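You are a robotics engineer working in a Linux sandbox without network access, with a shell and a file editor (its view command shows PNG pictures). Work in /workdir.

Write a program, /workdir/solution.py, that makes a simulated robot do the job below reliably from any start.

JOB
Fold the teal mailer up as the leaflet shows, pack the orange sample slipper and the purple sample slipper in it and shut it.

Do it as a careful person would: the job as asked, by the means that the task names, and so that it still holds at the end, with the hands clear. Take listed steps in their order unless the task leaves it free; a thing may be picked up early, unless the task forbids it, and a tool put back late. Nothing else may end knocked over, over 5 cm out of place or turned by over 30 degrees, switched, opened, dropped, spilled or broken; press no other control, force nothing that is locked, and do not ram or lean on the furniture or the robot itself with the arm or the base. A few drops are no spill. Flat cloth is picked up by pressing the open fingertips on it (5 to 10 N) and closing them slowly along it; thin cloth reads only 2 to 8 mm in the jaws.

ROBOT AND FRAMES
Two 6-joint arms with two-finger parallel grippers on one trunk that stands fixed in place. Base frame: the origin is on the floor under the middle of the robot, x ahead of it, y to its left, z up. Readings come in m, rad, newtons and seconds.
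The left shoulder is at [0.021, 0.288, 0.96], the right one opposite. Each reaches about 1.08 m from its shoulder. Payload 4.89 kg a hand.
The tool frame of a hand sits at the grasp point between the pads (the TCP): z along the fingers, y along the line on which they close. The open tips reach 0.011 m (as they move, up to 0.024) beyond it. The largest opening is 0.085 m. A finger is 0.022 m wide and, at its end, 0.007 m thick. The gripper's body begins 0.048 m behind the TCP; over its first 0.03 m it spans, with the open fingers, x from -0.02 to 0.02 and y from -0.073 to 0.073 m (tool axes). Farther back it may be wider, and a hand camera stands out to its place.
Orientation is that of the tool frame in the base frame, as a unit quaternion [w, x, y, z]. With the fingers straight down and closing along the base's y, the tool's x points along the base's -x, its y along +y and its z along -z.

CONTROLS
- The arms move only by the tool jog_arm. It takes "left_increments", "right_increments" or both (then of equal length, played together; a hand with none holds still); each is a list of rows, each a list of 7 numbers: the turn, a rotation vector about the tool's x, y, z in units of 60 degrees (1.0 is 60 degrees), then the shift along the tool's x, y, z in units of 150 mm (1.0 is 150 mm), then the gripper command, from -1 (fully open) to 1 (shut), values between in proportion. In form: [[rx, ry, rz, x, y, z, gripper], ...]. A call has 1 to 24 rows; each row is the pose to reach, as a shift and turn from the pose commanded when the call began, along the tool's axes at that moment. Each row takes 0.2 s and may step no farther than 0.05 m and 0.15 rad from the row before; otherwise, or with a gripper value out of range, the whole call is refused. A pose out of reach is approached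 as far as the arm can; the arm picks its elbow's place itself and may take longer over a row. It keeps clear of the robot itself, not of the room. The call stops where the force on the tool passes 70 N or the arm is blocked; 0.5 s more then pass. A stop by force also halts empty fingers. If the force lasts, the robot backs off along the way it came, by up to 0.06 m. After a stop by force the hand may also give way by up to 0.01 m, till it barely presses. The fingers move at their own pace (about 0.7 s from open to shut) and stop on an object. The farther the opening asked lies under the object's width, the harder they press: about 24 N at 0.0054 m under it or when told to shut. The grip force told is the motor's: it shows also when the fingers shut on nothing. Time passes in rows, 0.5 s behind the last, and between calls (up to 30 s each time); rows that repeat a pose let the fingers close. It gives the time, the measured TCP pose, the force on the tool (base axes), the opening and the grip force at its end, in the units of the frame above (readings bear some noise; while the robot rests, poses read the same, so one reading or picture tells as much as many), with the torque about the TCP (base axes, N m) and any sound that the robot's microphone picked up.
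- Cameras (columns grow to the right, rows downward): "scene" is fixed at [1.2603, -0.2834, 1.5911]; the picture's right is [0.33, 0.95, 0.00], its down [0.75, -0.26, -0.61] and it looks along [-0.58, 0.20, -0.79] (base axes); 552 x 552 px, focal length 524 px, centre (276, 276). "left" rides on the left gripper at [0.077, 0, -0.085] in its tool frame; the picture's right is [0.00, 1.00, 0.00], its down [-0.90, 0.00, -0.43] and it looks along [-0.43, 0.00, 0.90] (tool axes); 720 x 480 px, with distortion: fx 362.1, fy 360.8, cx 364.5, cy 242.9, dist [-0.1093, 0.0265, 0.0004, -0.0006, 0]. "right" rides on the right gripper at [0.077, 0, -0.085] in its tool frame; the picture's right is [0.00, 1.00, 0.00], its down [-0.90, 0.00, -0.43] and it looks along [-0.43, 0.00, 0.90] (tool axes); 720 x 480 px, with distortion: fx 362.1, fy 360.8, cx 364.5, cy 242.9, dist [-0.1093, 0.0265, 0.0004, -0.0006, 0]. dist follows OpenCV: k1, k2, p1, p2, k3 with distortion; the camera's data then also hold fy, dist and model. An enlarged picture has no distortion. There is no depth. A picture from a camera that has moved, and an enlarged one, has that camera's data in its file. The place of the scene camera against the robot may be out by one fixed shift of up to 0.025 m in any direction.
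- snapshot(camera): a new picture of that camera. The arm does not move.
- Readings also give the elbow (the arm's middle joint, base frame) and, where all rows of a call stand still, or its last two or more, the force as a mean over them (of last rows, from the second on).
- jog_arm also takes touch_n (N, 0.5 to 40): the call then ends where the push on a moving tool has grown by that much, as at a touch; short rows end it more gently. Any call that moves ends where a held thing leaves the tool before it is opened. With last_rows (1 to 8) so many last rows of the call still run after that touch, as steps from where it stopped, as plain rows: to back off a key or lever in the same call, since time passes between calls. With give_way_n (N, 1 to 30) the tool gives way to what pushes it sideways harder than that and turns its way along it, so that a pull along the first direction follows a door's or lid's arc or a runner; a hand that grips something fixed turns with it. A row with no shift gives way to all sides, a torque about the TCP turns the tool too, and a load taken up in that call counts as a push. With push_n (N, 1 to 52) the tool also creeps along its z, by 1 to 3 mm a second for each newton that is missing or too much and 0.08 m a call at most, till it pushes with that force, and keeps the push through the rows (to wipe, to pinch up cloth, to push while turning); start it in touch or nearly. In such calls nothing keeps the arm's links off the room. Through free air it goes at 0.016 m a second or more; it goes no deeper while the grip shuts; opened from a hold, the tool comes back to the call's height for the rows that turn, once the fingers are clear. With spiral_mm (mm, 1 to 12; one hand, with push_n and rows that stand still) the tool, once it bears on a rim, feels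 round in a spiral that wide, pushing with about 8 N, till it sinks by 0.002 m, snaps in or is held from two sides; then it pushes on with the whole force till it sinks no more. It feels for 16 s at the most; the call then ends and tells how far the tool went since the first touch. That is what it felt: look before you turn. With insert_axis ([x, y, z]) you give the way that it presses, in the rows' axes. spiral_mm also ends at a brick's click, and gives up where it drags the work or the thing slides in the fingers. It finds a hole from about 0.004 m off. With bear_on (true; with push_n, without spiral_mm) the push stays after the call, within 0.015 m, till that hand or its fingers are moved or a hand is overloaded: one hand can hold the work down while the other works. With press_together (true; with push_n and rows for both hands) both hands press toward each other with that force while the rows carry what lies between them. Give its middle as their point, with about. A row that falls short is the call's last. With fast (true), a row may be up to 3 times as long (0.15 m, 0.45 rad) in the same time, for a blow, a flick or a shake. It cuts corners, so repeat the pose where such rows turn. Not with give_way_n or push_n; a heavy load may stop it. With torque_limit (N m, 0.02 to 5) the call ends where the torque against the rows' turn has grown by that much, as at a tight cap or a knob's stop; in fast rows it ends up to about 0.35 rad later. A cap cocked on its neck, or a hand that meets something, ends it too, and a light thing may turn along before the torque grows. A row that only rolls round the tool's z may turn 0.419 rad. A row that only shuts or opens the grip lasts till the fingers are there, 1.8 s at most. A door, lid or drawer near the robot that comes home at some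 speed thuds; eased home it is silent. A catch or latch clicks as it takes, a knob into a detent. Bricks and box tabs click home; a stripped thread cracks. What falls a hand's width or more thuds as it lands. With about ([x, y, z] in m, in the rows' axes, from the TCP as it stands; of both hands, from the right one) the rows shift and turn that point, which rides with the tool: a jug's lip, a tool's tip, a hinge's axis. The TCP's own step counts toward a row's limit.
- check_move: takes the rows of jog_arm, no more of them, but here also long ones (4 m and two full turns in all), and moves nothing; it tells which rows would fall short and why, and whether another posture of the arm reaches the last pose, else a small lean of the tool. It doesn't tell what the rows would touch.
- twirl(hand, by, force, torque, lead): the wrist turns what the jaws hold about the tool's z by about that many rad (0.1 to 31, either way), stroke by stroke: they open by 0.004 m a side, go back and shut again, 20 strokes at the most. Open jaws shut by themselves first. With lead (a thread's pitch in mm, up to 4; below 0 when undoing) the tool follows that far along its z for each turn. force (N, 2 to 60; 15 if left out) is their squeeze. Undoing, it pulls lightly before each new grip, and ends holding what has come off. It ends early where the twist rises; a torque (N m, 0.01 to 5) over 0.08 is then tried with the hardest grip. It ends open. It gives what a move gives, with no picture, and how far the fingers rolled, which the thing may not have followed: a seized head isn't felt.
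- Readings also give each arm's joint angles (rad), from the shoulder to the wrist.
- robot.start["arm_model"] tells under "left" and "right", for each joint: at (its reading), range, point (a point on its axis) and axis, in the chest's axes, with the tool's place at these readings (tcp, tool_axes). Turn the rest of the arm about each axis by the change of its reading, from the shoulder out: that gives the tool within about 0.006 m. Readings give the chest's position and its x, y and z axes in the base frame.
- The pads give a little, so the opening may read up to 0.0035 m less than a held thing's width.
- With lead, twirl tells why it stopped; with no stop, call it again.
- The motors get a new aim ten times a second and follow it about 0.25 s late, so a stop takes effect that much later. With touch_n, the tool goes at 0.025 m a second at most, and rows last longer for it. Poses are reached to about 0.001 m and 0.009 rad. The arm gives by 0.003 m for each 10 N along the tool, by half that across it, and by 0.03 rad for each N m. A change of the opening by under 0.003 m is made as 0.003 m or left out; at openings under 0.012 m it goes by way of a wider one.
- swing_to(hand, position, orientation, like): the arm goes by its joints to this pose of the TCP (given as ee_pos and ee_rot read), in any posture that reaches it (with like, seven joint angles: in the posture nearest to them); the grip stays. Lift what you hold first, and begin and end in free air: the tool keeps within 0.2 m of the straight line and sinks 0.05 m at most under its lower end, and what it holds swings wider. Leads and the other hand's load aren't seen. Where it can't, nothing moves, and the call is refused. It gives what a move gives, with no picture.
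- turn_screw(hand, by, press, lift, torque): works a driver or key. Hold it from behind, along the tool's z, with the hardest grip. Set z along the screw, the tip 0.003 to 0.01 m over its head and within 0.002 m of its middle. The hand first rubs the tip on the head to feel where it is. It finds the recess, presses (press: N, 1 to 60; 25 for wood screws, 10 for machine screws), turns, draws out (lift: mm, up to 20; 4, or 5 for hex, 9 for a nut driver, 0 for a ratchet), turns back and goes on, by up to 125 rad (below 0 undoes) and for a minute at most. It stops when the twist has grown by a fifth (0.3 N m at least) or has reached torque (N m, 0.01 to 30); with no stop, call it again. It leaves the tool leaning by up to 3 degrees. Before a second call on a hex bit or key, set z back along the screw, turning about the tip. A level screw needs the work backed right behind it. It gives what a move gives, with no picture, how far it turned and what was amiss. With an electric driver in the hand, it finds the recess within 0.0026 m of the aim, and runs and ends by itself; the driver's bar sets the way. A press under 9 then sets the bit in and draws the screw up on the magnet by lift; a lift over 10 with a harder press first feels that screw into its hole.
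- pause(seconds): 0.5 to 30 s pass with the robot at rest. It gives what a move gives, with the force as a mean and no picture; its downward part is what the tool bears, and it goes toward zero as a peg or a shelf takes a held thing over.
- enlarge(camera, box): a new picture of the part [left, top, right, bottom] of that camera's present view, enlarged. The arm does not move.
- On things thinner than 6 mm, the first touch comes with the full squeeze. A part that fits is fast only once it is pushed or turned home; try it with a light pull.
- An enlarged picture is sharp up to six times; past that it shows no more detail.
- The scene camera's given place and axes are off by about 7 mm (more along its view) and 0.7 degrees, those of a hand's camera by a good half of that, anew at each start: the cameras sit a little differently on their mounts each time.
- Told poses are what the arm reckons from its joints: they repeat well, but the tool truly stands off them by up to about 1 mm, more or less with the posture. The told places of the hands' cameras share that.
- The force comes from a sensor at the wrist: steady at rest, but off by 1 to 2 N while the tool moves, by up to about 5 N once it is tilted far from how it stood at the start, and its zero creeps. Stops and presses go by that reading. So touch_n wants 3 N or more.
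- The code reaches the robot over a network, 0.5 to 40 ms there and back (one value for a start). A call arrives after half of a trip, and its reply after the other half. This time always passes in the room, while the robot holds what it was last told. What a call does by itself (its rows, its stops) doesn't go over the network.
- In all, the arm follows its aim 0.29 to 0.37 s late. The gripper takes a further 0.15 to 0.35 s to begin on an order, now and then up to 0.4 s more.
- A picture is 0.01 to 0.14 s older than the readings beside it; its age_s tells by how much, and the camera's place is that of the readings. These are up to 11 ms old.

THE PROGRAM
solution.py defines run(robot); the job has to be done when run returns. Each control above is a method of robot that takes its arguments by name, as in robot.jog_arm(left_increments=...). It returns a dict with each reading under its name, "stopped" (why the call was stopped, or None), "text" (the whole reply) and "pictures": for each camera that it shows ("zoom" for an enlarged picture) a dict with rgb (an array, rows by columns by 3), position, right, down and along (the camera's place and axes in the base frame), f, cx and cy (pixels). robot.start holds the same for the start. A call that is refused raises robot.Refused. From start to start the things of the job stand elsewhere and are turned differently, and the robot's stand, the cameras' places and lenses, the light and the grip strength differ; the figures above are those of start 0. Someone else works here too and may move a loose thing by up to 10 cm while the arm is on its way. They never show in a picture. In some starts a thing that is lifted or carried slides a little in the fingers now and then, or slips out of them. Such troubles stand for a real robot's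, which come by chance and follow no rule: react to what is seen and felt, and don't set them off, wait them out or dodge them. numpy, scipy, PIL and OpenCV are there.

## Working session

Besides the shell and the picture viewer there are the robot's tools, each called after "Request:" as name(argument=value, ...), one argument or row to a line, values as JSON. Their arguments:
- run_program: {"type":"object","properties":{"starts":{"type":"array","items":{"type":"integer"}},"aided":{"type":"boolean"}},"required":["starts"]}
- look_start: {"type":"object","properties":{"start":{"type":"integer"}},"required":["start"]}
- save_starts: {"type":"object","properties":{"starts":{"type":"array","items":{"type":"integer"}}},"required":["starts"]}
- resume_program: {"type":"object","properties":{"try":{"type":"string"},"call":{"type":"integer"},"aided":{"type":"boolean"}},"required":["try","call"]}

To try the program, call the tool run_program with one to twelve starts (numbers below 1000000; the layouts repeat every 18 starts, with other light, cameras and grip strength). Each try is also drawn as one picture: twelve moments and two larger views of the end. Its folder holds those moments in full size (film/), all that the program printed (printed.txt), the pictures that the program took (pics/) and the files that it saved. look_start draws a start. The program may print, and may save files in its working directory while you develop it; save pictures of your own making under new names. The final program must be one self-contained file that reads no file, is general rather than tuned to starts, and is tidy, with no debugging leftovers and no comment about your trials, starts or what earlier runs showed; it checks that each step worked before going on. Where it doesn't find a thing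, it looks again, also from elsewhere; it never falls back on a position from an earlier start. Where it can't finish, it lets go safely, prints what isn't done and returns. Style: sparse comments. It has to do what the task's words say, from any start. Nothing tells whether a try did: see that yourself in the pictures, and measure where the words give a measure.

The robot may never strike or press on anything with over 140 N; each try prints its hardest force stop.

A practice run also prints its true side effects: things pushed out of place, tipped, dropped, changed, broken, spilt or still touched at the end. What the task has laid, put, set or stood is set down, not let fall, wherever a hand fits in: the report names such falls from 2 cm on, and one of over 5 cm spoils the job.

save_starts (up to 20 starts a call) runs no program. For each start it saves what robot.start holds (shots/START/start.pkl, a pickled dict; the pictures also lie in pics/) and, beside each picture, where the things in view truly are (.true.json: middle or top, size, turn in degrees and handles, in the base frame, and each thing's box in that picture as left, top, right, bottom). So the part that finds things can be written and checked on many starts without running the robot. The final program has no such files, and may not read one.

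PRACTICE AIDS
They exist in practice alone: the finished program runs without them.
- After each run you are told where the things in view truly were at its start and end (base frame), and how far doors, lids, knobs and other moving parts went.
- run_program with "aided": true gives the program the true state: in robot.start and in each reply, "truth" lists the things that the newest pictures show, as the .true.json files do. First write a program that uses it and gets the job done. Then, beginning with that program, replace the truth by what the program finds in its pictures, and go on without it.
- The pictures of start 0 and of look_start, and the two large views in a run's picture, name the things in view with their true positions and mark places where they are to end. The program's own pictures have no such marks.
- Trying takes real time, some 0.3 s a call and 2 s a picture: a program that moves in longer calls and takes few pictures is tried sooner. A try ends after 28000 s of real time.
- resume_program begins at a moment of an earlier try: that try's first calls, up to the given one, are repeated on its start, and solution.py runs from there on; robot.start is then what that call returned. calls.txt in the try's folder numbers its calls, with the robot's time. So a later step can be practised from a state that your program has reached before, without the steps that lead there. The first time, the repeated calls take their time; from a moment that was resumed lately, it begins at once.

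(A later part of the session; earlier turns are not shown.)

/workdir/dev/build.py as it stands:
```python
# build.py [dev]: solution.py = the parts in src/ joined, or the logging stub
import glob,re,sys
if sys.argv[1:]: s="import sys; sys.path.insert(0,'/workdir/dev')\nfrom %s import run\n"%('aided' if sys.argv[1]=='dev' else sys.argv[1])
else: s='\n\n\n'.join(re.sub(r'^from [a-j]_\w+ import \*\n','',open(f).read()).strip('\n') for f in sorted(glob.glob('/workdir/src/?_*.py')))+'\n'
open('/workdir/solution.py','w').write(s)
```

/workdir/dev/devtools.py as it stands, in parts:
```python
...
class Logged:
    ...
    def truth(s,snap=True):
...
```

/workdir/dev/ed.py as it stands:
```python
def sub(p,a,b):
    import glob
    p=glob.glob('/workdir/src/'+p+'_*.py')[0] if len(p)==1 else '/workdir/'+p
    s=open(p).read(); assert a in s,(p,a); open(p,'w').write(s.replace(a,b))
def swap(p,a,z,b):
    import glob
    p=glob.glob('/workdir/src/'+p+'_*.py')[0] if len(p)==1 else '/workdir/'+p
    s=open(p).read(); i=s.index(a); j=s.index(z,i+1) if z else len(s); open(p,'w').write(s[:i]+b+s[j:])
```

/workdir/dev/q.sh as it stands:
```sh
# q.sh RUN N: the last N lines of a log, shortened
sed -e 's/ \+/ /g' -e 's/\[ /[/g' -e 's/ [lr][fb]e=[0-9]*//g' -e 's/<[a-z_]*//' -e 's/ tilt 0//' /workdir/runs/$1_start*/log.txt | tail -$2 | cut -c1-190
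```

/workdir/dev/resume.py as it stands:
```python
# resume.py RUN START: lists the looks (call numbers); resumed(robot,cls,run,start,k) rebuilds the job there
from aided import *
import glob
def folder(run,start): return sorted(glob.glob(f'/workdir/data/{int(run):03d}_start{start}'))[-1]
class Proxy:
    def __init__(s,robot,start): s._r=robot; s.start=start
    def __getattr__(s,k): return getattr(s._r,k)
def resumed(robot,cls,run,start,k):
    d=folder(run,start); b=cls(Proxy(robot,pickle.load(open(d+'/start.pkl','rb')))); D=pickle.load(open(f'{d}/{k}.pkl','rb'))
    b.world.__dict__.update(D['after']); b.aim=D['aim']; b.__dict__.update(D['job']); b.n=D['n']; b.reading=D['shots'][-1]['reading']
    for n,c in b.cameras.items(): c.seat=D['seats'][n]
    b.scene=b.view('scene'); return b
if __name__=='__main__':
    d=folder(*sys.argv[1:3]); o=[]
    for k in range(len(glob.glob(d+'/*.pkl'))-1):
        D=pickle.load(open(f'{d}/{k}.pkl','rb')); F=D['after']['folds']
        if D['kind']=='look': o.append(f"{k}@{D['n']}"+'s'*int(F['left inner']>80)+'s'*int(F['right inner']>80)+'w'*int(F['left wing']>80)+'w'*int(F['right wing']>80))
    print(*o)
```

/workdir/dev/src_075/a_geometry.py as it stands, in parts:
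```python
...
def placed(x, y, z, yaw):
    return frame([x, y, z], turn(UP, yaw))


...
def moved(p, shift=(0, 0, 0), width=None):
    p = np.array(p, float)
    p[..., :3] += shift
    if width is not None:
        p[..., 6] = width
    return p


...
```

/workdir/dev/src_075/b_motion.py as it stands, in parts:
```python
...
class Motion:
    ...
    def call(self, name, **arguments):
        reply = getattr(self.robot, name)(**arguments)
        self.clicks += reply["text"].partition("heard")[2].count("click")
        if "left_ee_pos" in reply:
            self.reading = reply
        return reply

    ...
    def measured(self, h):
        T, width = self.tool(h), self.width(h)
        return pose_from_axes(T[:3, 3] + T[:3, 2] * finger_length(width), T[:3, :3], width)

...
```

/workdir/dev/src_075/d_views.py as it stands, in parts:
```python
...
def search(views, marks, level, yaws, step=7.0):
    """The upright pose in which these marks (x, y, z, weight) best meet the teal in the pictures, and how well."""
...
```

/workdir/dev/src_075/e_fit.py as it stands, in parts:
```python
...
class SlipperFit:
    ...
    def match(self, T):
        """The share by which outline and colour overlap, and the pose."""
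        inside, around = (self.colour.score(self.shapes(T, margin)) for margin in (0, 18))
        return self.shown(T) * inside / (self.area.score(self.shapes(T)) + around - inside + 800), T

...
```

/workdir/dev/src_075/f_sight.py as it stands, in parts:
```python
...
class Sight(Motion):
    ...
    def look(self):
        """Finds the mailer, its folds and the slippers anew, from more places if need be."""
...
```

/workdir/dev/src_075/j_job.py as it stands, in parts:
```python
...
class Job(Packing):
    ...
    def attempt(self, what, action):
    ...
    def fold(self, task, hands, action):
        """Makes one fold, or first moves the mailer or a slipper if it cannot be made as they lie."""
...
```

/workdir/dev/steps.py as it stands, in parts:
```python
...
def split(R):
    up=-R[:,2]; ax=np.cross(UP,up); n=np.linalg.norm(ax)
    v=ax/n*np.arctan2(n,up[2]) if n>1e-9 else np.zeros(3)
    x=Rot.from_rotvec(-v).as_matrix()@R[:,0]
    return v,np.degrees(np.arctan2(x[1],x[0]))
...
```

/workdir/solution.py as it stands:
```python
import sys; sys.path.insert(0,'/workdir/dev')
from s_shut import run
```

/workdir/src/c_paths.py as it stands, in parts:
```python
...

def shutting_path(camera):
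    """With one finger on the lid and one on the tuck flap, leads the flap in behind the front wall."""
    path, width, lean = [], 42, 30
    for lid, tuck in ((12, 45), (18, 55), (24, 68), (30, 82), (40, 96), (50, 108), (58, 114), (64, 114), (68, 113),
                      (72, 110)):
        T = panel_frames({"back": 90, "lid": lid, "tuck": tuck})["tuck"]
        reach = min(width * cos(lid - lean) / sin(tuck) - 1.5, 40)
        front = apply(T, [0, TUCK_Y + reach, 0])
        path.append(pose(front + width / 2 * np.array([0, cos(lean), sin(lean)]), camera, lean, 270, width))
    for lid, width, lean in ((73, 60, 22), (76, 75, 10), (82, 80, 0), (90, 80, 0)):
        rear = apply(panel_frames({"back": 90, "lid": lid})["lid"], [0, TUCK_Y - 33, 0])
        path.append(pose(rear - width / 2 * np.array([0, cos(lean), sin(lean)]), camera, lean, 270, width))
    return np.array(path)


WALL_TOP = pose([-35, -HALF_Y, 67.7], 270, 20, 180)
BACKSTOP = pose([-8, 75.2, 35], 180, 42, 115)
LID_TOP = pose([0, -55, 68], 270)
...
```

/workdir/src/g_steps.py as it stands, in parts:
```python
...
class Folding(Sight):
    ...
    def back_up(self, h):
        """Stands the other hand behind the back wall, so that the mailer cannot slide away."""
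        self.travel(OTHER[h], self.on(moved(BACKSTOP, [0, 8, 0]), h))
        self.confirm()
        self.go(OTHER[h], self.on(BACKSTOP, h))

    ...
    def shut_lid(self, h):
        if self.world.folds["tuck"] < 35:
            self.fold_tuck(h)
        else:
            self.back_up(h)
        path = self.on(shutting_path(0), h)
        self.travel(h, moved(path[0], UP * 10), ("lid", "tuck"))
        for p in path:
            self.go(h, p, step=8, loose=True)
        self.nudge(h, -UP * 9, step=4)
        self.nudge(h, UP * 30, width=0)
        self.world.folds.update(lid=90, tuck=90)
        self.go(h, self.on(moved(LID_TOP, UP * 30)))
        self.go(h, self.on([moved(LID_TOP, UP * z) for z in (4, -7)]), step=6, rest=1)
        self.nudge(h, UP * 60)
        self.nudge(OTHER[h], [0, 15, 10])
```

Request:
resume_program(
  try="075_start181",
  call=570,
  aided=true,
)

```text
start 181: the program ran to its end; ended at 1114 s after 51 calls; force stops 0; side effects: none; picture: runs/080_start181/film.png
truly, at the start (base frame, m): teal mailer middle [0.662, -0.501, 0.741], turned -53.0 degrees; orange sample slipper middle [0.421, -0.221, 0.761], turned 97.0 degrees; teal mailer inside top [0.666, -0.498, 0.743], turned -53.0 degrees; purple sample slipper middle [0.932, -0.678, 0.761], turned 154.0 degrees; teal mailer left front ear middle [0.506, -0.459, 0.741], turned to -0.0 degrees (shut 90.0, open 0.0); teal mailer front wall middle [0.583, -0.561, 0.741], turned to 0.0 degrees (shut 90.0, open 0.0); teal mailer left outer wall middle [0.582, -0.394, 0.741], turned to 0.0 degrees (shut 90.0, open 0.0); teal mailer left wall top middle [0.56, -0.366, 0.741], turned to 0.0 degrees (shut 90.0, open 0.0); teal mailer left inner wall middle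 [0.539, -0.338, 0.741], turned to 0.0 degrees (shut 90.0, open 0.0); mailer leaflet middle [0.909, -0.122, 0.873], turned -47.0 degrees; teal mailer left back ear middle [0.664, -0.339, 0.741], turned to 0.0 degrees (shut 90.0, open 0.0); teal mailer left lid wing middle [0.753, -0.289, 0.741], turned to 0.0 degrees (shut 90.0, open 0.0); teal mailer right front ear middle [0.661, -0.662, 0.741], turned to -0.0 degrees (shut 90.0, open 0.0); teal mailer back wall middle [0.742, -0.44, 0.741], turned to -0.0 degrees (shut 90.0, open 0.0); teal mailer right outer wall middle [0.743, -0.607, 0.741], turned to 0.0 degrees (shut 90.0, open 0.0)
truly, at the end (base frame, m): teal mailer middle [0.488, -0.184, 0.741], turned -82.0 degrees; orange sample slipper middle [0.526, -0.192, 0.764], turned 6.0 degrees; purple sample slipper middle [0.463, -0.178, 0.764], turned -172.0 degrees; teal mailer tuck flap middle [0.419, -0.193, 0.879], turned to 45.0 degrees (shut 90.0, open 0.0); teal mailer left lid wing middle [0.473, -0.095, 0.826], turned to 88.3 degrees (shut 90.0, open 0.0); teal mailer right lid wing middle [0.497, -0.273, 0.826], turned to 90.8 degrees (shut 90.0, open 0.0); teal mailer left wall top middle [0.475, -0.087, 0.807], turned to 80.6 degrees (shut 90.0, open 0.0); teal mailer lid middle [0.5, -0.183, 0.845], turned to 52.9 degrees (shut 90.0, open 0.0); teal mailer right wall top middle [0.501, -0.281, 0.807], turned to 87.2 degrees (shut 90.0, open 0.0); teal mailer left outer wall middle [0.474, -0.084, 0.774], turned to 89.7 degrees (shut 90.0, open 0.0); teal mailer left inner wall middle [0.475, -0.091, 0.776], turned to 98.7 degrees (shut 90.0, open 0.0); teal mailer right outer wall middle [0.501, -0.284, 0.774], turned to 89.6 degrees (shut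 90.0, open 0.0); teal mailer right inner wall middle [0.5, -0.277, 0.775], turned to 92.2 degrees (shut 90.0, open 0.0); teal mailer front wall middle [0.421, -0.193, 0.774], turned to 91.0 degrees (shut 90.0, open 0.0); teal mailer back wall middle [0.554, -0.176, 0.774], turned to 91.1 degrees (shut 90.0, open 0.0)
truly, parts that move: teal mailer left front ear turns from 90 (shut) to 0 (open) degrees: -0 at the start, -78.9 to 166 on the way, 89.6 at the end; teal mailer front wall turns from 90 (shut) to 0 (open) degrees: 0 at the start, 0 to 162.3 on the way, 91 at the end; teal mailer left outer wall turns from 90 (shut) to 0 (open) degrees: 0 at the start, 0 to 90.3 on the way, 89.7 at the end; teal mailer left wall top turns from 90 (shut) to 0 (open) degrees: 0 at the start, -0.7 to 98.4 on the way, 80.6 at the end; teal mailer left inner wall turns from 90 (shut) to 0 (open) degrees: 0 at the start, -1.1 to 110.8 on the way, 98.7 at the end; teal mailer left back ear turns from 90 (shut) to 0 (open) degrees: 0 at the start, -70.8 to 169.3 on the way, 89.6 at the end; teal mailer left lid wing turns from 90 (shut) to 0 (open) degrees: 0 at the start, 0 to 167.7 on the way, 88.3 at the end; teal mailer right front ear turns from 90 (shut) to 0 (open) degrees: -0 at the start, -78.9 to 168.4 on the way, 89.6 at the end
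```

```bash
cd /workdir && sh dev/q.sh 080 52 | sed -e 's/ [lr][OTI][=:][0-9/]*//g' | grep -v snapshot
```

```text
#480 view enlarge scene lW=88 rW=91
LOOK0 (498,-181,740.2,-83) err [-1.1 2.6] -0.1 sup 0.78/827 x7 F:92/0 B:89/-0 lfe:90 lW:90 rfe:90 rbe:90 rW:91
STEP shutting at call 480
#481 travel L[-8.1 84.8 35.7] f[1.1 -3.5 2.2] w0 B=89 lW=88 rW=91 | BOX [0.8 -2.2 0.8] -0.3 
#484 view enlarge scene F=91 B=89 lW=88 rW=91 | BOX [0.8 -2.2 0.8] -0.3
confirm1 sup 0.84/550 apart 1.0 true 3.1
#485 back_up L[-7.7 76.8 35.7] f[0.7 -3.3 2.2] w0 F=91 B=89 lW=88 rW=91 | BOX [0.8 -2.2 0.8] -0.3 
#486 travel (l f[1. -4. 2.]) R[-1.4 78.4 262.8] f[0.5 -0.2 -0.1] w0 B=89 lW=88 rW=91 | BOX [0.8 -2.2 0.8] -0.3 
#487 fold_tuck (l f[1. -4. 2.]) R[-1.3 79.2 256.4] f[0.4 0.1 8.3] w0 B=89 lW=88 rW=91 | BOX [0.8 -2.2 1.8] -0.3 
#488 fold_tuck (l f[1. -3. 2.]) R[-1. 57.5 256.2] f[0.1 0.1 11.1] w0 B=90 Lid=4 lW=88 rW=91 | BOX [0.8 -2.2 1.8] -0.3 
#489 fold_tuck (l f[1. -4. 2.]) R[-0.9 39.4 253.7] f[0.2 -1.1 13.9] w0 B=90 Lid=9 Tk=3 lW=88 rW=91 | BOX [0.8 -2.2 1.8] -0.3 
#490 fold_tuck (l f[1. -4. 2.]) R[-1. 21.4 249.4] f[0.9 -3.1 17.6] w0 B=90 Lid=12 Tk=12 lW=88 rW=91 | BOX [0.8 -2.2 1.8] -0.3 
#491 fold_tuck (l f[1. -3. 2.]) R[-0.8 0.3 230.7] f[-0.3 -1. 5.6] w0 B=90 Lid=10 Tk=45 lW=88 rW=91 | BOX [0.8 -2.2 0.8] -0.3 
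#492 fold_tuck R[-0.9 -13.7 209.6] f[-1.5 -0.3 3.1] w0 B=91 Lid=11 Tk=66 lW=88 rW=91 | BOX [0.8 -2.2 0.8] -0.3 
#493 fold_tuck (l f[1. -3. 2.]) R[-0.5 -19.7 196. ] f[-1.5 -1.4 3.9] w0 B=91 Lid=12 Tk=77 lW=88 rW=91 | BOX [1.8 -2.3 0.8] -0.3 
#494 fold_tuck R[-0.4 -31.7 180.6] f[-0.8 -0.3 3.6] w0 B=91 Lid=18 Tk=86 lW=88 rW=91 | BOX [1.8 -2.3 0.8] -0.3 
#495 fold_tuck (l f[1. -4. 1.]) R[-0.3 -42. 162.7] f[-0.5 -0.5 3.6] w0 F=91 B=91 Lid=25 Tk=96 lW=88 rW=91 | BOX [1.8 -2.3 0.8] -0.3 
#496 fold_tuck (l f[1. -4. 2.]) R[-0.3 -47.2 146.4] f[-1. -1.1 2.9] w0 F=91 B=91 Lid=31 Tk=105 lW=88 rW=91 | BOX [1.8 -2.3 0.8] -0.3 
#497 fold_tuck R[-0.4 -50.3 134. ] f[0.2 -1. 2.6] w0 F=91 B=91 Lid=35 Tk=106 lW=88 rW=91 | BOX [1.6 3.7 0.8] -0.3 
#498 fold_tuck (l f[1. -4. 2.]) R[-0.7 0.1 268.4] f[0.4 -0.2 -0.5] w0 B=91 Lid=14 Tk=56 lW=88 rW=91 | BOX [1.7 4.7 0.8] -0.3 
#499 travel R[0.1 25. 238.5] f[-0.3 0.9 -1.2] w42 B=91 Lid=14 Tk=56 lW=88 rW=91 | BOX [1.7 4.7 0.8] -0.3 
#500 shut_lid (l f[1. -4. 2.]) R[-0.1 25.4 228.5] f[0.3 1. -0.7] w42 B=91 Lid=14 Tk=56 lW=88 rW=91 | BOX [1.7 4.7 0.8] -0.3 
#501 shut_lid (l f[1. -4. 2.]) R[-0.9 6.9 215.4] f[0.6 1.2 -0.2] w42 B=91 Lid=18 Tk=58 lW=88 rW=91 | BOX [1.7 4.7 0.8] -0.3 
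#502 shut_lid (l f[1. -4. 2.]) R[-0.5 -8.7 197.1] f[0.7 2.1 0.1] w42 B=91 Lid=25 Tk=67 lW=88 rW=91 | BOX [1.7 4.7 0.8] -0.3 
#503 shut_lid (l f[1. -4. 2.]) R[-0.4 -18.6 177.3] f[-0.9 1.3 0.7] w42 B=91 Lid=31 Tk=78 lW=88 rW=91 | BOX [1.7 4.7 0.8] -0.3 
#504 shut_lid (l f[1. -3. 2.]) R[-0.4 -28.5 150.2] f[0.3 1.1 1.5] w42 F=91 B=91 Lid=40 Tk=90 lW=88 rW=91 | BOX [1.7 4.7 0.8] -0.3 
#505 shut_lid R[-0.4 -33.4 125.4] f[0.6 -1.9 2.9] w43 g3 F=91 B=91 Lid=50 Tk=98 lW=88 rW=91 | BOX [1.7 4.7 0.8] 0.7 
#506 shut_lid R[-0.2 -35. 109. ] f[-0.7 -1.9 2.4] w43 g3 F=91 B=91 Lid=58 Tk=102 lW=88 rW=91 | BOX [1.8 5.7 0.8] 0.7 
#507 shut_lid R[-0.7 -36.7 100.3] f[1.2 -2.4 4.7] w43 g3 F=91 B=91 Lid=63 Tk=102 lW=88 rW=91 | BOX [1.8 5.7 0.8] 0.7 
#508 shut_lid R[-0.6 -37.4 99.1] f[0.1 0.5 16.4] w44 g8 F=90 B=91 Lid=63 Tk=101 lW=88 rW=91 | BOX [1.8 5.7 0.8] 0.7 
#509 shut_lid R[-0.6 -38.1 98. ] f[2.1 6.3 26.8] w46 g15 F=89 B=91 Lid=63 Tk=100 lW=88 rW=91 | BOX [1.8 5.7 1.8] 0.7 
#510 shut_lid (l f[1. -4. 1.]) R[-0.1 -54.6 85.4] f[0.1 1.7 0.2] w61 F=89 B=91 Lid=72 Tk=67 lW=89 rW=91 | BOX [1.6 3.7 0.8] 0.7 
#511 shut_lid (l f[1. -4. 1.]) R[-0.2 -65.1 85.7] f[-0.6 0.1 0.6] w75 F=89 B=91 Lid=74 Tk=57 lW=89 rW=91 | BOX [2.3 1.6 0.8] 0.7 
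#512 shut_lid (l f[1. -4. 2.]) R[-0.3 -71. 81.7] f[0.2 0.2 2.3] w80 F=89 B=91 Lid=80 Tk=57 lW=89 rW=91 | BOX [1.9 -1.3 0.8] 0.7 
#513 shut_lid (l f[1. -4. 2.]) R[-0.2 -70.2 70.6] f[-0.3 1. 7.1] w81 g3 F=90 B=91 Lid=86 Tk=48 lW=89 rW=91 | BOX [1.9 -1.3 0.8] 0.7 
 MOVED purple sample slipper [473. -177. 764. -172.] -> [465. -178. 764. -172.]
#514 nudge (l f[1. -4. 2.]) R[-0.3 -68.8 64.5] f[-0. 3.7 10.7] w82 g5 F=91 B=91 Lid=87 Tk=42 lW=89 rW=91 | BOX [2. -8.4 0.8] 0.7 
#515 nudge (l f[1. -5. 2.]) R[0.3 -71.7 88.5] f[0.2 0.1 0.7] w0 F=91 B=91 Lid=80 Tk=49 lW=89 rW=91 | BOX [1.7 -11.4 0.8] 0.7 
#516 shut_lid (l f[1. -4. 2.]) R[0.1 -55.6 98. ] f[-0. 0.4 0.3] w0 F=91 B=91 Lid=75 Tk=49 lW=89 rW=91 | BOX [1.8 -10.4 0.8] 0.7 
#517 shut_lid (l f[1. -4. 2.]) R[-0.2 -55.6 69.8] f[1.6 -5.4 24.7] w0 F=91 B=91 Lid=88 Tk=30 lW=89 rW=91 | BOX [1.8 -10.4 0.8] 0.7 
#518 nudge (l f[2. -4. 2.]) R[-0.3 -55.8 121.5] f[0.1 0.4 -0.5] w0 F=91 B=91 Lid=65 Tk=45 lW=88 rW=91 | BOX [1.8 -10.4 0.8] 0.7 
#519 nudge L[-7.8 92. 45.7] f[1.1 -4.2 1.6] w0 F=91 B=91 Lid=65 Tk=45 lW=88 rW=91 | BOX [1.8 -10.4 0.8] 0.7 
#520 travel R[145.4 -99.9 371.3] f[0.1 0.8 -1.5] w85 F=91 B=91 Lid=53 lW=88 rW=91 | BOX [1.8 -10.4 0.8] 0.7 
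#521 travel L[-182.5 -29.6 371.1] f[0.6 0.3 -0.9] w85 F=91 Lid=53 Tk=45 lW=88 rW=91 | BOX [1.8 -10.4 0.8] 0.7 
#524 view enlarge scene F=91 B=91 Lid=53 Tk=45 lW=88 rW=91 | BOX [1.8 -10.4 0.8] 0.7
LOOK2 (490,-183,740.2,-83) err [-0.5 2.6] -0.6 sup 0.81/652 x7 F:87/91 B:92 Lid:53 Tk:46 lfe:90 lbe:0/90 lW:90 rfe:90 rbe:90 rW:49/91
```

```bash
cd /workdir; cat > dev/lids.py <<'E'
import sys,re,glob
for d in sorted(f for r in sys.argv[1:] for f in glob.glob(f'/workdir/runs/{r}_start*/log.txt')):
    o=[];bs='';first=None
    for l in open(d):
        l=re.sub(r'\[ +','[',re.sub(' +',' ',l)); A=lambda k:int((re.search(r' '+k+r'=(-?\d+)',l) or [0,0])[1]); b=re.search(r'BOX \[(\S+) (\S+) \S+\] (\S+)',l)
        m=re.search(r'([LR])\[([^]]*)\] f\[([^]]*)\] w(\d+)',l)
        if re.match(r'#\d+ back_up',l): bs=f"{m.group(1)} stop {m.group(2).split()[1]} box {b.group(2) if b else 0} B{A('B')} F{A('F')}"
        if re.match(r'#\d+ shut_lid',l) and 54<=A('Lid')<=74 and m: o.append(f"{A('Lid')}/{A('Tk')} f{float(m.group(3).split()[2]):.0f}"); first=first or (f"y{b.group(2)} a{b.group(3)}" if b else 'y0')
    if o: print(d.split('/')[-2].replace('_start','_'),bs,'->',first,'|'.join(o[:5]))
E
python3 dev/lids.py 054 056 067 070 076 080
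```

```text
054_19 R stop 74.9 box 0 B89 F0 -> y0 57/107 f2|62/106 f4|66/105 f4|70/103 f4|73/102 f-0
054_26 L stop 74.6 box 0 B89 F0 -> y2.9 a0.9 57/107 f4|62/106 f5|66/105 f5|70/103 f5|70/102 f3
054_27 R stop 75.6 box 0 B89 F0 -> y4.3 a0.1 58/107 f3|63/105 f4|68/104 f2|68/105 f2|70/103 f4
054_28 L stop 74.7 box -1.9 B89 F0 -> y2.1 a0.8 58/108 f4|62/107 f6|67/106 f6|70/103 f5|72/102 f1
054_29 L stop 74.8 box -1.8 B89 F0 -> y2.3 a0.1 57/108 f2|62/110 f3|66/109 f2|70/106 f2|71/103 f-1
054_30 L stop 75.1 box -1.1 B89 F0 -> y2.9 a0.8 58/108 f1|64/108 f0|67/106 f1|70/103 f0|71/102 f0
056_33 R stop 75.1 box 0 B89 F0 -> y2.4 a-0.6 58/109 f3|63/108 f4|67/106 f4|70/103 f4|72/102 f0
056_35 L stop 76. box 0 B89 F0 -> y0 58/106 f5|65/106 f4|68/105 f4|71/103 f4|72/102 f2
056_36 L stop 75.7 box -2.4 B89 F0 -> y2.7 a-0.1 58/107 f4|63/107 f5|67/105 f4|71/103 f4|72/102 f1
056_39 L stop 74.8 box 0 B89 F0 -> y2. a0.6 57/108 f3|62/108 f3|66/106 f4|70/104 f3|71/102 f-0
056_41 L stop 74.5 box 0 B89 F0 -> y2.6 a0.2 58/108 f4|63/107 f5|67/105 f5|71/103 f4|72/102 f1
056_42 L stop 75. box -1.5 B89 F0 -> y1.5 a0.8 58/108 f3|62/106 f4|67/104 f4|70/103 f4|71/102 f0
056_52 L stop 75. box 0 B89 F0 -> y2.5 a0.6 57/108 f4|62/108 f4|66/107 f4|70/104 f4|72/102 f0
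067_114 L stop 74.3 box -0.5 B89 F0 -> y1.5 a0.4 58/111 f2|62/110 f4|66/110 f3|70/107 f3|72/102 f-1
067_116 L stop 75.1 box -0.5 B89 F0 -> y1.5 a-0.1 58/110 f3|62/111 f4|66/109 f4|70/106 f4|71/102 f-0
070_114 L stop 75.6 box -0.9 B89 F0 -> y3.1 a0.7 57/109 f3|62/108 f3|65/107 f4|70/104 f3|70/103 f2
070_119 L stop 76. box 0 B89 F0 -> y4. a0.3 59/106 f3|63/106 f4|67/104 f3|70/103 f3|72/102 f0
070_122 R stop 75.6 box 0 B89 F0 -> y3.8 a-0.1 58/106 f3|62/104 f4|67/104 f2|67/104 f2|70/103 f2
070_125 L stop 74.9 box 0 B89 F0 -> y2.1 a1.0 59/110 f4|64/110 f4|66/107 f5|70/104 f5|72/102 f2
070_126 L stop 75.4 box -1.3 B89 F0 -> y2.7 a0.9 57/108 f3|62/107 f2|65/105 f4|69/103 f4|70/102 f2
070_127 L stop 76.9 box -1.3 B89 F0 -> y3.6 a0.9 58/108 f6|62/106 f8|66/104 f7|70/103 f4|70/103 f2
070_128 L stop 75.2 box 0 B89 F0 -> y3.4 a0.2 59/107 f1|64/107 f1|67/105 f2|71/103 f1|72/102 f-2
070_129 L stop 75.6 box 0 B89 F0 -> y2.9 a0.6 58/106 f3|65/117 f4|68/106 f2|72/103 f2|72/102 f0
076_152 L stop 74.8 box -1.1 B89 F0 -> y1.9 a0.6 58/108 f2|62/109 f3|68/117 f2|67/106 f1|70/103 f3
080_181 L stop 76.8 box -2.2 B89 F91 -> y5.7 a0.7 58/102 f2|63/102 f5|63/101 f16|63/100 f27|72/67 f0
```

```bash
cd /workdir && cat > dev/a.py <<'E'
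from ed import *
sub('c','[-8, 75.2, 35]','[-8, 71.2, 35]')
sub('g','moved(BACKSTOP, [0, 8, 0])','moved(BACKSTOP, [0, 12, 0])')
sub('c','def shutting_path(camera):','def shutting_path(first):')
sub('c','''                      (72, 110)):
''','''                      (72, 110)):
        lid = max(lid, min(first - 3, 54))
''')
sub('c','sin(lean)]), camera, lean, 270, width))','sin(lean)]), 0, lean, 270, width))')
sub('g','shutting_path(0)','shutting_path(self.world.folds["lid"])')
E
cd dev && python3 a.py && cat > s_shut.py <<'E'
from resume import *
def rebuilt(robot,cls=Watched):
    b=resumed(robot,cls,76,181,34); b.reading=robot.start; b.aim={h:b.measured(h) for h in HANDS}
    b.call('snapshot',camera='left'); b.call('snapshot',camera='right'); b.truth(); b.world.box[2,3]=b.last_seen[0][2,3]
    b.world.folds.update({f'{h} {n}':90 for h in HANDS for n in ('wall','strip','inner','wing','front ear','back ear')},front=90,back=90)
    b.last_seen=b.world.box,dict(b.world.folds); b.todo=[]
    for n,y in zip(SLIPPERS,(32,-29)): b.world.slippers[n]=b.world.box@placed(0,y,3,0)
    b.look(); return b
def run(robot):
    b=rebuilt(robot)
    b.attempt('shutting',lambda:b.fold('shut',HANDS,b.shut_lid)); b.look()
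E
```

```text
(no output)
```

Request:
resume_program(
  try="075_start181",
  call=570,
  aided=true,
)

```text
start 181: the program ran to its end; ended at 1106 s after 42 calls; force stops 0; side effects: none; picture: runs/081_start181/film.png
truly, at the start (base frame, m): teal mailer middle [0.662, -0.501, 0.741], turned -53.0 degrees; orange sample slipper middle [0.421, -0.221, 0.761], turned 97.0 degrees; teal mailer inside top [0.666, -0.498, 0.743], turned -53.0 degrees; purple sample slipper middle [0.932, -0.678, 0.761], turned 154.0 degrees; teal mailer left front ear middle [0.506, -0.459, 0.741], turned to -0.0 degrees (shut 90.0, open 0.0); teal mailer front wall middle [0.583, -0.561, 0.741], turned to 0.0 degrees (shut 90.0, open 0.0); teal mailer left outer wall middle [0.582, -0.394, 0.741], turned to 0.0 degrees (shut 90.0, open 0.0); teal mailer left wall top middle [0.56, -0.366, 0.741], turned to 0.0 degrees (shut 90.0, open 0.0); teal mailer left inner wall middle [0.539, -0.338, 0.741], turned to 0.0 degrees (shut 90.0, open 0.0); mailer leaflet middle [0.909, -0.122, 0.873], turned -47.0 degrees; teal mailer left back ear middle [0.664, -0.339, 0.741], turned to 0.0 degrees (shut 90.0, open 0.0); teal mailer left lid wing middle [0.753, -0.289, 0.741], turned to 0.0 degrees (shut 90.0, open 0.0); teal mailer right front ear middle [0.661, -0.662, 0.741], turned to -0.0 degrees (shut 90.0, open 0.0); teal mailer back wall middle [0.742, -0.44, 0.741], turned to -0.0 degrees (shut 90.0, open 0.0); teal mailer right outer wall middle [0.743, -0.607, 0.741], turned to 0.0 degrees (shut 90.0, open 0.0)
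truly, at the end (base frame, m): teal mailer middle [0.495, -0.183, 0.741], turned -82.0 degrees; teal mailer left wall top middle [0.482, -0.086, 0.807], turned to 80.6 degrees (shut 90.0, open 0.0); teal mailer right wall top middle [0.508, -0.28, 0.807], turned to 87.2 degrees (shut 90.0, open 0.0); teal mailer left lid wing middle [0.483, -0.094, 0.78], turned to 89.1 degrees (shut 90.0, open 0.0); teal mailer left outer wall middle [0.481, -0.083, 0.774], turned to 89.7 degrees (shut 90.0, open 0.0); teal mailer left inner wall middle [0.482, -0.09, 0.776], turned to 98.7 degrees (shut 90.0, open 0.0); teal mailer right lid wing middle [0.507, -0.271, 0.78], turned to 90.8 degrees (shut 90.0, open 0.0); teal mailer lid middle [0.495, -0.183, 0.804], turned to 91.1 degrees (shut 90.0, open 0.0); teal mailer right outer wall middle [0.508, -0.283, 0.774], turned to 89.6 degrees (shut 90.0, open 0.0); teal mailer right inner wall middle [0.507, -0.276, 0.775], turned to 92.2 degrees (shut 90.0, open 0.0); teal mailer front wall middle [0.427, -0.192, 0.774], turned to 89.3 degrees (shut 90.0, open 0.0); teal mailer tuck flap middle [0.43, -0.192, 0.773], turned to 88.5 degrees (shut 90.0, open 0.0); teal mailer back wall middle [0.561, -0.174, 0.774], turned to 90.9 degrees (shut 90.0, open 0.0)
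truly, parts that move: teal mailer left front ear turns from 90 (shut) to 0 (open) degrees: -0 at the start, -0 to 89.6 on the way, 89.6 at the end; teal mailer front wall turns from 90 (shut) to 0 (open) degrees: 0 at the start, 0 to 90.6 on the way, 89.3 at the end; teal mailer left outer wall turns from 90 (shut) to 0 (open) degrees: 0 at the start, 0 to 89.7 on the way, 89.7 at the end; teal mailer left wall top turns from 90 (shut) to 0 (open) degrees: 0 at the start, 0 to 80.6 on the way, 80.6 at the end; teal mailer left inner wall turns from 90 (shut) to 0 (open) degrees: 0 at the start, 0 to 98.7 on the way, 98.7 at the end; teal mailer left back ear turns from 90 (shut) to 0 (open) degrees: 0 at the start, 0 to 89.6 on the way, 89.6 at the end; teal mailer left lid wing turns from 90 (shut) to 0 (open) degrees: 0 at the start, 0 to 89.1 on the way, 89.1 at the end; teal mailer right front ear turns from 90 (shut) to 0 (open) degrees: -0 at the start, -0 to 89.6 on the way, 89.6 at the end
```

Request:
resume_program(
  try="075_start181",
  call=727,
  aided=true,
)

```text
start 181: the program ran to its end; ended at 1313 s after 38 calls; force stops 0; side effects: none; picture: runs/082_start181/film.png
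truly, at the start (base frame, m): teal mailer middle [0.662, -0.501, 0.741], turned -53.0 degrees; orange sample slipper middle [0.421, -0.221, 0.761], turned 97.0 degrees; teal mailer inside top [0.666, -0.498, 0.743], turned -53.0 degrees; purple sample slipper middle [0.932, -0.678, 0.761], turned 154.0 degrees; teal mailer left front ear middle [0.506, -0.459, 0.741], turned to -0.0 degrees (shut 90.0, open 0.0); teal mailer front wall middle [0.583, -0.561, 0.741], turned to 0.0 degrees (shut 90.0, open 0.0); teal mailer left outer wall middle [0.582, -0.394, 0.741], turned to 0.0 degrees (shut 90.0, open 0.0); teal mailer left wall top middle [0.56, -0.366, 0.741], turned to 0.0 degrees (shut 90.0, open 0.0); teal mailer left inner wall middle [0.539, -0.338, 0.741], turned to 0.0 degrees (shut 90.0, open 0.0); mailer leaflet middle [0.909, -0.122, 0.873], turned -47.0 degrees; teal mailer left back ear middle [0.664, -0.339, 0.741], turned to 0.0 degrees (shut 90.0, open 0.0); teal mailer left lid wing middle [0.753, -0.289, 0.741], turned to 0.0 degrees (shut 90.0, open 0.0); teal mailer right front ear middle [0.661, -0.662, 0.741], turned to -0.0 degrees (shut 90.0, open 0.0); teal mailer back wall middle [0.742, -0.44, 0.741], turned to -0.0 degrees (shut 90.0, open 0.0); teal mailer right outer wall middle [0.743, -0.607, 0.741], turned to 0.0 degrees (shut 90.0, open 0.0)
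truly, at the end (base frame, m): teal mailer middle [0.457, -0.186, 0.741], turned -84.0 degrees; teal mailer left wall top middle [0.447, -0.089, 0.807], turned to 80.7 degrees (shut 90.0, open 0.0); teal mailer right wall top middle [0.467, -0.283, 0.807], turned to 87.0 degrees (shut 90.0, open 0.0); teal mailer left lid wing middle [0.448, -0.097, 0.78], turned to 89.1 degrees (shut 90.0, open 0.0); teal mailer right lid wing middle [0.466, -0.275, 0.78], turned to 90.7 degrees (shut 90.0, open 0.0); teal mailer left outer wall middle [0.446, -0.086, 0.774], turned to 89.6 degrees (shut 90.0, open 0.0); teal mailer left inner wall middle [0.447, -0.093, 0.776], turned to 98.6 degrees (shut 90.0, open 0.0); teal mailer right outer wall middle [0.467, -0.286, 0.774], turned to 89.6 degrees (shut 90.0, open 0.0); teal mailer right inner wall middle [0.467, -0.279, 0.775], turned to 92.3 degrees (shut 90.0, open 0.0); teal mailer lid middle [0.458, -0.186, 0.804], turned to 91.5 degrees (shut 90.0, open 0.0); teal mailer front wall middle [0.39, -0.193, 0.774], turned to 89.8 degrees (shut 90.0, open 0.0); teal mailer tuck flap middle [0.393, -0.193, 0.773], turned to 88.1 degrees (shut 90.0, open 0.0); teal mailer back wall middle [0.524, -0.179, 0.774], turned to 90.5 degrees (shut 90.0, open 0.0)
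truly, parts that move: teal mailer left front ear turns from 90 (shut) to 0 (open) degrees: -0 at the start, -0 to -0 on the way, -0 at the end; teal mailer front wall turns from 90 (shut) to 0 (open) degrees: 0 at the start, 0 to 91.2 on the way, 89.8 at the end; teal mailer left outer wall turns from 90 (shut) to 0 (open) degrees: 0 at the start, 0 to 89.7 on the way, 89.6 at the end; teal mailer left wall top turns from 90 (shut) to 0 (open) degrees: 0 at the start, 0 to 80.7 on the way, 80.7 at the end; teal mailer left inner wall turns from 90 (shut) to 0 (open) degrees: 0 at the start, 0 to 98.7 on the way, 98.6 at the end; teal mailer left back ear turns from 90 (shut) to 0 (open) degrees: 0 at the start, 0 to 89.6 on the way, 89.6 at the end; teal mailer left lid wing turns from 90 (shut) to 0 (open) degrees: 0 at the start, 0 to 89.1 on the way, 89.1 at the end; teal mailer right front ear turns from 90 (shut) to 0 (open) degrees: -0 at the start, -0 to 89.6 on the way, 89.6 at the end
```

```bash
cd /workdir && python3 dev/lids.py 081 082; sh dev/q.sh 082 34 | sed -e 's/ [lr][OTI][=:][0-9/]*//g' -e 's/ [lr]W=[0-9]*//g' | grep -v "snapshot\|enlarge"
```

```text
081_181 L stop 73.2 box -2.1 B89 F91 -> y1.8 a0.8 58/108 f1|63/108 f3|66/106 f2|70/103 f2|72/102 f-0
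082_181 L stop 69.8 box -2.8 B91 F91 -> y-2.8 a0.8 56/46 f-1|56/47 f-1|57/56 f0|58/71 f-0|58/88 f1
STEP shutting at call 480
#481 travel L[-9.3 82.7 34.1] f[1.4 -3.6 1.7] w0 F=91 B=91 Lid=56 Tk=46 | BOX [1.1 -2.8 0.8] 0.8 
confirm1 sup 0.81/484 apart 0.7 true 3.8
#485 back_up L[-9.3 69.8 33.9] f[1.8 -4.2 1.7] w0 F=91 B=91 Lid=56 Tk=46 | BOX [1.1 -2.8 0.8] 0.8 
#486 travel (l f[1. -4. 2.]) R[0.1 -60.1 161.6] f[0. 1.3 -0.6] w42 F=91 B=91 Lid=56 Tk=46 | BOX [1.1 -2.8 0.8] 0.8 
#487 shut_lid (l f[1. -4. 1.]) R[0.1 -60. 152.7] f[0.3 1. -0.8] w42 F=91 B=91 Lid=56 Tk=46 | BOX [1.1 -2.8 0.8] 0.8 
#488 shut_lid (l f[2. -4. 2.]) R[0.9 -58.5 144.8] f[-0.7 1.5 -1. ] w42 F=91 B=91 Lid=56 Tk=47 | BOX [1.1 -2.8 0.8] 0.8 
#489 shut_lid (l f[2. -4. 2.]) R[0.8 -55.4 137. ] f[-0.2 0.7 0.1] w42 F=91 B=91 Lid=57 Tk=56 | BOX [1.2 -1.8 0.8] 0.8 
#490 shut_lid R[0.2 -48.6 130.5] f[0.5 -1.2 -0.2] w42 F=91 B=91 Lid=58 Tk=71 | BOX [0.2 -1.7 0.8] 0.8 
#491 shut_lid R[0.7 -42.2 124.9] f[0.2 -3.2 0.8] w42 F=91 B=91 Lid=58 Tk=88 | BOX [1.2 -1.8 1.8] 0.8 
#492 shut_lid R[0.5 -36.1 119.4] f[0.7 -4. 1.2] w42 F=91 B=90 Lid=60 Tk=103 | BOX [1.3 -0.8 1.8] 0.8 
#493 shut_lid R[0.6 -35.9 107.5] f[-0. -3.8 1.3] w42 F=91 B=90 Lid=65 Tk=111 
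#494 shut_lid R[0.3 -38.2 97. ] f[1.1 -3.5 0.1] w42 F=91 B=90 Lid=69 Tk=111 
#495 shut_lid R[0.5 -39.9 90.6] f[0.3 -3.2 0.6] w42 F=91 B=90 Lid=72 Tk=110 
#496 shut_lid R[0.5 -42.2 85.3] f[0.8 -2.5 0.5] w42 F=91 B=90 Lid=75 Tk=106 
#497 shut_lid (l f[2. -4. 2.]) R[0.7 -55.5 84.7] f[-0.1 1.6 -1.1] w60 F=90 B=90 Lid=75 Tk=100 | BOX [1.1 -2.8 0.8] 0.8 
#498 shut_lid (l f[2. -4. 2.]) R[0.3 -66.1 84.8] f[0.1 0.9 0.2] w76 F=90 B=90 Lid=75 Tk=100 | BOX [1.1 -2.8 0.8] 0.8 
#499 shut_lid (l f[2. -3. 2.]) R[0.1 -71.5 81.1] f[-1. 0.4 1.8] w81 F=90 B=90 Lid=81 Tk=97 | BOX [1. -4.8 0.8] 0.8 
#500 shut_lid (l f[2. -4. 2.]) R[0.4 -72.3 67.5] f[0.4 -0.1 2.5] w81 F=90 B=90 Lid=90 Tk=90 | BOX [1. -4.8 0.8] 0.8 
#501 nudge (l f[2. -4. 2.]) R[0.6 -70. 62.7] f[-0.4 2.6 10.7] w82 g6 F=90 B=91 Lid=92 Tk=88 | BOX [1. -4.8 0.8] 0.8 
#502 nudge (l f[2. -3. 2.]) R[0.3 -72.4 87.8] f[-0.8 0.6 -0.2] w0 F=90 B=91 Lid=91 Tk=88 | BOX [1. -4.8 0.8] 0.8 
#503 shut_lid (l f[2. -3. 2.]) R[0.3 -56.5 96.8] f[-0.4 -0.1 0.4] w0 F=90 B=91 Lid=91 Tk=88 | BOX [1. -4.8 0.8] 0.8 
#504 shut_lid (l f[1. -3. 2.]) R[0.3 -56.2 63.6] f[0.6 -3.3 11.3] w0 F=90 B=90 Lid=92 Tk=88 | BOX [1. -4.8 0.8] 0.8 
#505 nudge (l f[2. -4. 2.]) R[0. -56.2 120.5] f[-0.5 0.7 -0.8] w0 F=90 B=90 Lid=92 Tk=88 | BOX [1. -4.8 0.8] 0.8 
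#506 nudge L[-9.1 85.7 44.4] f[2.2 -5. 1.3] w0 F=90 B=90 Lid=92 Tk=88 | BOX [1. -4.8 0.8] 0.8 
#507 travel (l f[2. -4. 2.]) R[153.2 -91.1 370.5] f[-0.3 0.6 -1.1] w85 F=90 B=90 Lid=92 Tk=88 | BOX [1. -4.8 0.8] 0.8 
#508 travel L[-183. -28.8 370.7] f[-0.1 0.1 -1.1] w85 F=90 B=90 Lid=92 Tk=88 | BOX [1. -4.8 0.8] 0.8 
LOOK2 (459,-185,740.2,-84) err [-0.5 2.6] -0.4 sup 0.84/697 F:88 B:91 Lid:91 Tk:90 lfe:90/-0 lbe:90 lW:90 rfe:90 rbe:90 rW:95/91 p[8. -9. 1.]-
```

```bash
cd /workdir; python3 dev/build.py; cat dev/mc.sh dev/d.sh; cat dev/dry.py | cut -c1-240
```

```text
#!/bin/bash
# mc.sh FROM TO: jittered dry runs of all layouts
cd /workdir/dev; export OMP_NUM_THREADS=1 OPENBLAS_NUM_THREADS=1; mkdir -p /tmp/mc
for s in $(seq $1 $2); do for i in $(seq 0 17); do echo $s $i; done; done | xargs -P2 -L1 sh -c 'timeout 900 python3 t18.py $0 $1 > /tmp/mc/$0_$1.txt 2>&1'
#!/bin/bash
# dry runs on two processors
cd /workdir/dev; export OMP_NUM_THREADS=1 OPENBLAS_NUM_THREADS=1
echo ${@:-$(seq 0 17)} | tr ' ' '\n' | xargs -P2 -I{} sh -c 'python3 dry2.py {} > /tmp/dry{}.txt 2>&1'
for i in ${@:-$(seq 0 17)}; do grep -v '\^\^\|~~\|^    \|^Traceback' /tmp/dry$i.txt | sed 's/File "\/workdir\/[a-z]*\///' | cut -c1-420; done
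from t4 import *
class FakeRobot:
    def __init__(s,i): s.start=start(i)
def explain(s,h,p,skip=()):
    spare,roll,b=s.arms[h].solve(p); c,r=b[...,:3],b[...,3]; th=s.arms[OTHER[h]].solve(s.aim[OTHER[h]])[2][0]
    room=s.world.room_distance(c)-r; things=s.world.things_distance(c,None,skip)-r
    arms=(cdist(c.reshape(-1,3),th[:,:3])-th[:,3]).min(1).reshape(r.shape)-r
    return f'spare {spare.min():.0f} roll {np.abs(roll).max():.0f} room {room.min():.0f}@{room.min(0).argmin()} things {things.min():.0f}@{things.min(0).argmin()} arms {arms.min():.0f}'
```

```bash
cd /workdir && cat dev/dry2.py | cut -c1-260; cat dev/t18.py | cut -c1-200; rm -rf /tmp/mc_old; mv /tmp/mc /tmp/mc_old 2>/dev/null; time timeout 560 dev/mc.sh 1 1; cat /tmp/mc/1_1.txt /tmp/mc/1_5.txt | cut -c1-400
```

```text
# kinematic dry run of the whole job: dry2.py [layouts]
from dry import *
from j_job import *
import time,traceback
CORN=pickle.load(open('/workdir/dev/corners.pkl','rb'))
class Dry(Job):
    def who(s): return '<'.join([f.function for f in inspect.stack(0)[2:12] if f.function not in ('play','go','shift','nudge','<lambda>','step','work','<module>','withdraw_both','look','route')][:2])
    def play(s,paths,step=40,degrees=7.5,rest=0,loose=False,**o):
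        rows=s.rows(paths,step,degrees); s.calls+=-(-len(next(iter(rows.values())))//24); s.t+=0.2*(len(next(iter(rows.values())))+rest)+0.5
        for h,r in rows.items():
            spare,roll,b=s.arms[h].solve(r); c,rad=b[...,:3],b[...,3]
            m={'spare':spare.min()-5,'roll':173-np.abs(roll).max(),'room':(s.world.room_distance(c)-rad).min()-12,'arms':gap_between(b,s.arms[OTHER[h]].solve(s.aim[OTHER[h]])[2])-4}
            w=s.who()
            if 'slipper' not in w and 'reach' not in w and 'shove' not in w: m['slipper']=(s.world.slipper_distance(c)-rad).min()+3
            for k,v in m.items():
                if v<0: s.notes[f'{w} {h[0]} {k}']=min(round(v),s.notes.get(f'{w} {h[0]} {k}',0))
            s.aim[h]=r[-1]
    def measured(s,h): return s.aim[h].copy() if hasattr(s,'aim') else super().measured(h)
    def width(s,h): return {0:3,32:35,37:42}.get(s.aim[h][6],s.aim[h][6]) if hasattr(s,'aim') else 85
    def press(s,h,p,force): s.travel(h,moved(p,UP*8)); s.go(h,p)
    def bite(s,h,touch,normal,force): s.travel(h,moved(touch,normal*7+UP*9)); s.go(h,touch); s.f=force+1; s.n=normal@s.world.box[:3,:3]; return None
    def felt(s,h,zero): return s.n*s.f*1.2+UP*s.f*0.6 if zero is None else UP*30
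    def best_hold(s,*a):
        p,r=super().best_hold(*a)
        if r<3: s.notes['HOLD '+s.who()]=round(r)
        return p,r
    def view(s,*a): s.pics+=1
    def masked(s,v): return []
    def look(s,*a): s.withdraw_both(); s.views()
    def find_slipper(s,name,v): return s.world.slippers[name]
    def roll_side(s,h): super().roll_side(h); s.clicks=2
    def confirm(s,*a): pass
    def holding(s,h): return True
    def come_free(s): traceback.print_exc(limit=-4); raise SystemError
    def survey(s,l):
        T=truths(s.i); W=s.world; W.box=true_box(T); W.leaflet=true_leaflet(T['mailer leaflet']); W.corner=CORN[s.i].copy(); W.corner[2,3]=739.5
        W.slippers={c:true_slipper(T[c+' sample slipper']) for c in SLIPPERS}; s.B0=W.box
        s.W=W.corner; W.corner=None; s.play,p=(lambda P,**k:s.aim.update({h:P[h][-1] for h in P})),s.play; s.overview(*l); W.corner=s.W; del s.play; s.round_trip()
    def carry(s,h,grip,stops): s.moves.append(f'C{h[0]}>{stops[-1][0,3]:.0f},{stops[-1][1,3]:.0f},{yaw_of(stops[-1]):.0f}'); super().carry(h,grip,stops)
    def move_slipper(s,name,h,grip,goal,legs):
        s.moves.append(f'{name[0]}{h[0]}({grip[0]:.0f},{length(grip[3:5]):.0f})>{goal[0,3]:.0f},{goal[1,3]:.0f}^{legs[0][5,2]-s.world.table-grip[2]:.0f}'); super().move_slipper(name,h,grip,goal,legs)
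if __name__=='__main__':
  for i in [int(a) for a in sys.argv[1:]] or range(18):
    R=FakeRobot(i); R.Refused=KeyError; b=Dry(R); b.i=i; b.calls=b.t=b.pics=0; b.notes={}; b.moves=[]; t=time.time()
    try: print(*b.work()[:1],end="")
    except SystemError: pass
    except Trouble: traceback.print_exc(limit=-4)
    f=lambda B: f'({B[0,3]:.0f},{B[1,3]:.0f},{yaw_of(B):.0f})'
    print(i,f(b.B0),*[f(getattr(b,k)) for k in ('first_place',) if hasattr(b,k)],*b.moves,f'calls {b.calls} pics {b.pics} t {b.t:.0f} cpu {time.time()-t:.0f}',b.notes,flush=True)
# jittered dry runs of the whole job: t18.py SEED LAYOUT
from dry2 import *
class Jit(Dry):
    def survey(s,l):
        super().survey(l); r=s.rng; W=s.world
        W.corner=W.corner@placed(*r.normal(0,6,2),0,r.normal(0,1)); W.leaflet=W.leaflet@placed(*r.normal(0,5,2),0,r.normal(0,1))
        s.looks=0; s.when=r.integers(0,3); s.what=r.choice(['none','box','orange','purple'])
    def look(s):
        r=s.rng; W=s.world; s.withdraw_both()
        W.move_box(W.box@placed(*r.normal(0,1.5,2),0,r.normal(0,0.6)))
        if W.folds['left inner']>80 and W.folds['right inner']>80: W.folds.update(front=89.5+r.normal(0,1.3),back=90+r.normal(0,1.3))
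        if W.folds['left inner']>80 and W.folds['left wing']<40: W.folds.update({'lid':1+r.normal(0,1.5),'tuck':r.normal(0,3),'left wing':r.normal(0,3),'right wing':r.normal(1,3)})
        if s.looks==s.when and s.what!='none':
            for _ in range(200):
                d=frame(heading(r.uniform(0,360))*r.uniform(30,100)); yaw=placed(0,0,0,r.normal(0,5))
                if s.what=='box':
                    B=d@W.box@yaw; room,sup=s.lie_of([B],W.folds)
                    if room[0]>5 and sup[0]>60: W.box=B; break
                else:
                    T=d@W.slippers[s.what]@yaw; P=apply(T,SOLE)
                    if W.support(P).min()>10 and W.room_distance(P).min()>10 and card_distance(apply(np.linalg.inv(W.box),P),panel_frames(W.folds)).min()>10 and length(T[:2,3])<max(length(W.slippers[s
            s.moves.append(f'[{s.what}{d[:2,3].round()}]')
        s.looks+=1; s.withdraw_both()
    def move_slipper(s,name,*a):
        super().move_slipper(name,*a); k=0.3 if s.world.packed(name) else 1
        s.world.slippers[name]=s.world.slippers[name]@placed(*s.rng.normal(0,5*k,2),0,s.rng.normal(0,4*k))
    def come_free(s): s.moves.append('TROUBLE')
if __name__=='__main__':
    seed,i=map(int,sys.argv[1:3]); R=FakeRobot(i); R.Refused=KeyError; b=Jit(R); b.i=i; b.calls=b.t=b.pics=0; b.notes={}; b.moves=[]; t=time.time(); b.rng=np.random.default_rng(seed*100+i)
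    u=b.work()
    print('FAIL' if u else 'ok',seed,i,u[:1] or '',*b.moves,f'cpu {time.time()-t:.0f}',b.notes or '',flush=True)
ok 1 1  or(31,9)>687,58^20 [purple[-38.  54.]] Cr>480,-226,-110 Cr>500,-174,-80 ol(-42,10)>763,-241^42 or(31,22)>536,-152^20 pr(31,8)>476,-166^20 cpu 30 
ok 1 5  ol(31,8)>349,7^20 Cl>519,18,-90 [purple[-53.  52.]] ol(31,22)>555,35^20 pl(31,22)>493,32^20 cpu 11 
real	3m0.046s
user	5m28.539s
sys	0m9.107s
```

```bash
cd /workdir && timeout 570 dev/mc.sh 2 3; cat /tmp/mc/*.txt | grep -c '^ok'; cat /tmp/mc/*.txt | grep -v '^ok' | cut -c1-200; echo NEW; cat /tmp/mc/*.txt | grep -o '^ok [0-9]* [0-9]* \|{.*' | tr '\n' ' ' | sed 's/ok /\n/g' | grep '{'; echo OLD; cat /tmp/mc_old/[123]_*.txt | grep -o '^ok [0-9]* [0-9]* \|{.*' | tr '\n' ' ' | sed 's/ok /\n/g' | grep '{'; for d in mc mc_old; do cat /tmp/$d/[123]_*.txt | grep -o 'C[lr]>' | wc -l; done
```

```text
54
NEW
1 17  {'carry<carry r slipper': -3} 
2 17  {'travel<travel l slipper': 0, 'roll_side<roll_side l slipper': 0, 'move_slipper<move_slipper r spare': -3} 
2 4  {'fold_ears<fold l room': -2} 
OLD
1 17  {'carry<carry r slipper': -3} 
2 17  {'travel<travel l slipper': 0, 'roll_side<roll_side l slipper': 0, 'move_slipper<move_slipper r spare': -3} 
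2 4  {'fold_ears<fold l room': -2} 
60
60
```

```bash
cd /workdir && cat > dev/s_force.py <<'E'
import aided
from aided import *
class X(Watched):
    def roll_side(s,h): s.rocks=0; super().roll_side(h); s.rocks=None
    def go(s,h,*p,**k):
        if getattr(s,'rocks',None) is not None and k.get('degrees')==3:
            s.rocks+=1
            if s.rocks>4: return
        return super().go(h,*p,**k)
def run(robot): aided.run(robot,X)
E
python3 dev/build.py s_force; cp -r src dev/src_083; du -sh data runs; df -h /workdir | tail -1
```

```text
878M	data
6.3G	runs
/dev/vda        252G  8.7G   73G  11% /
```

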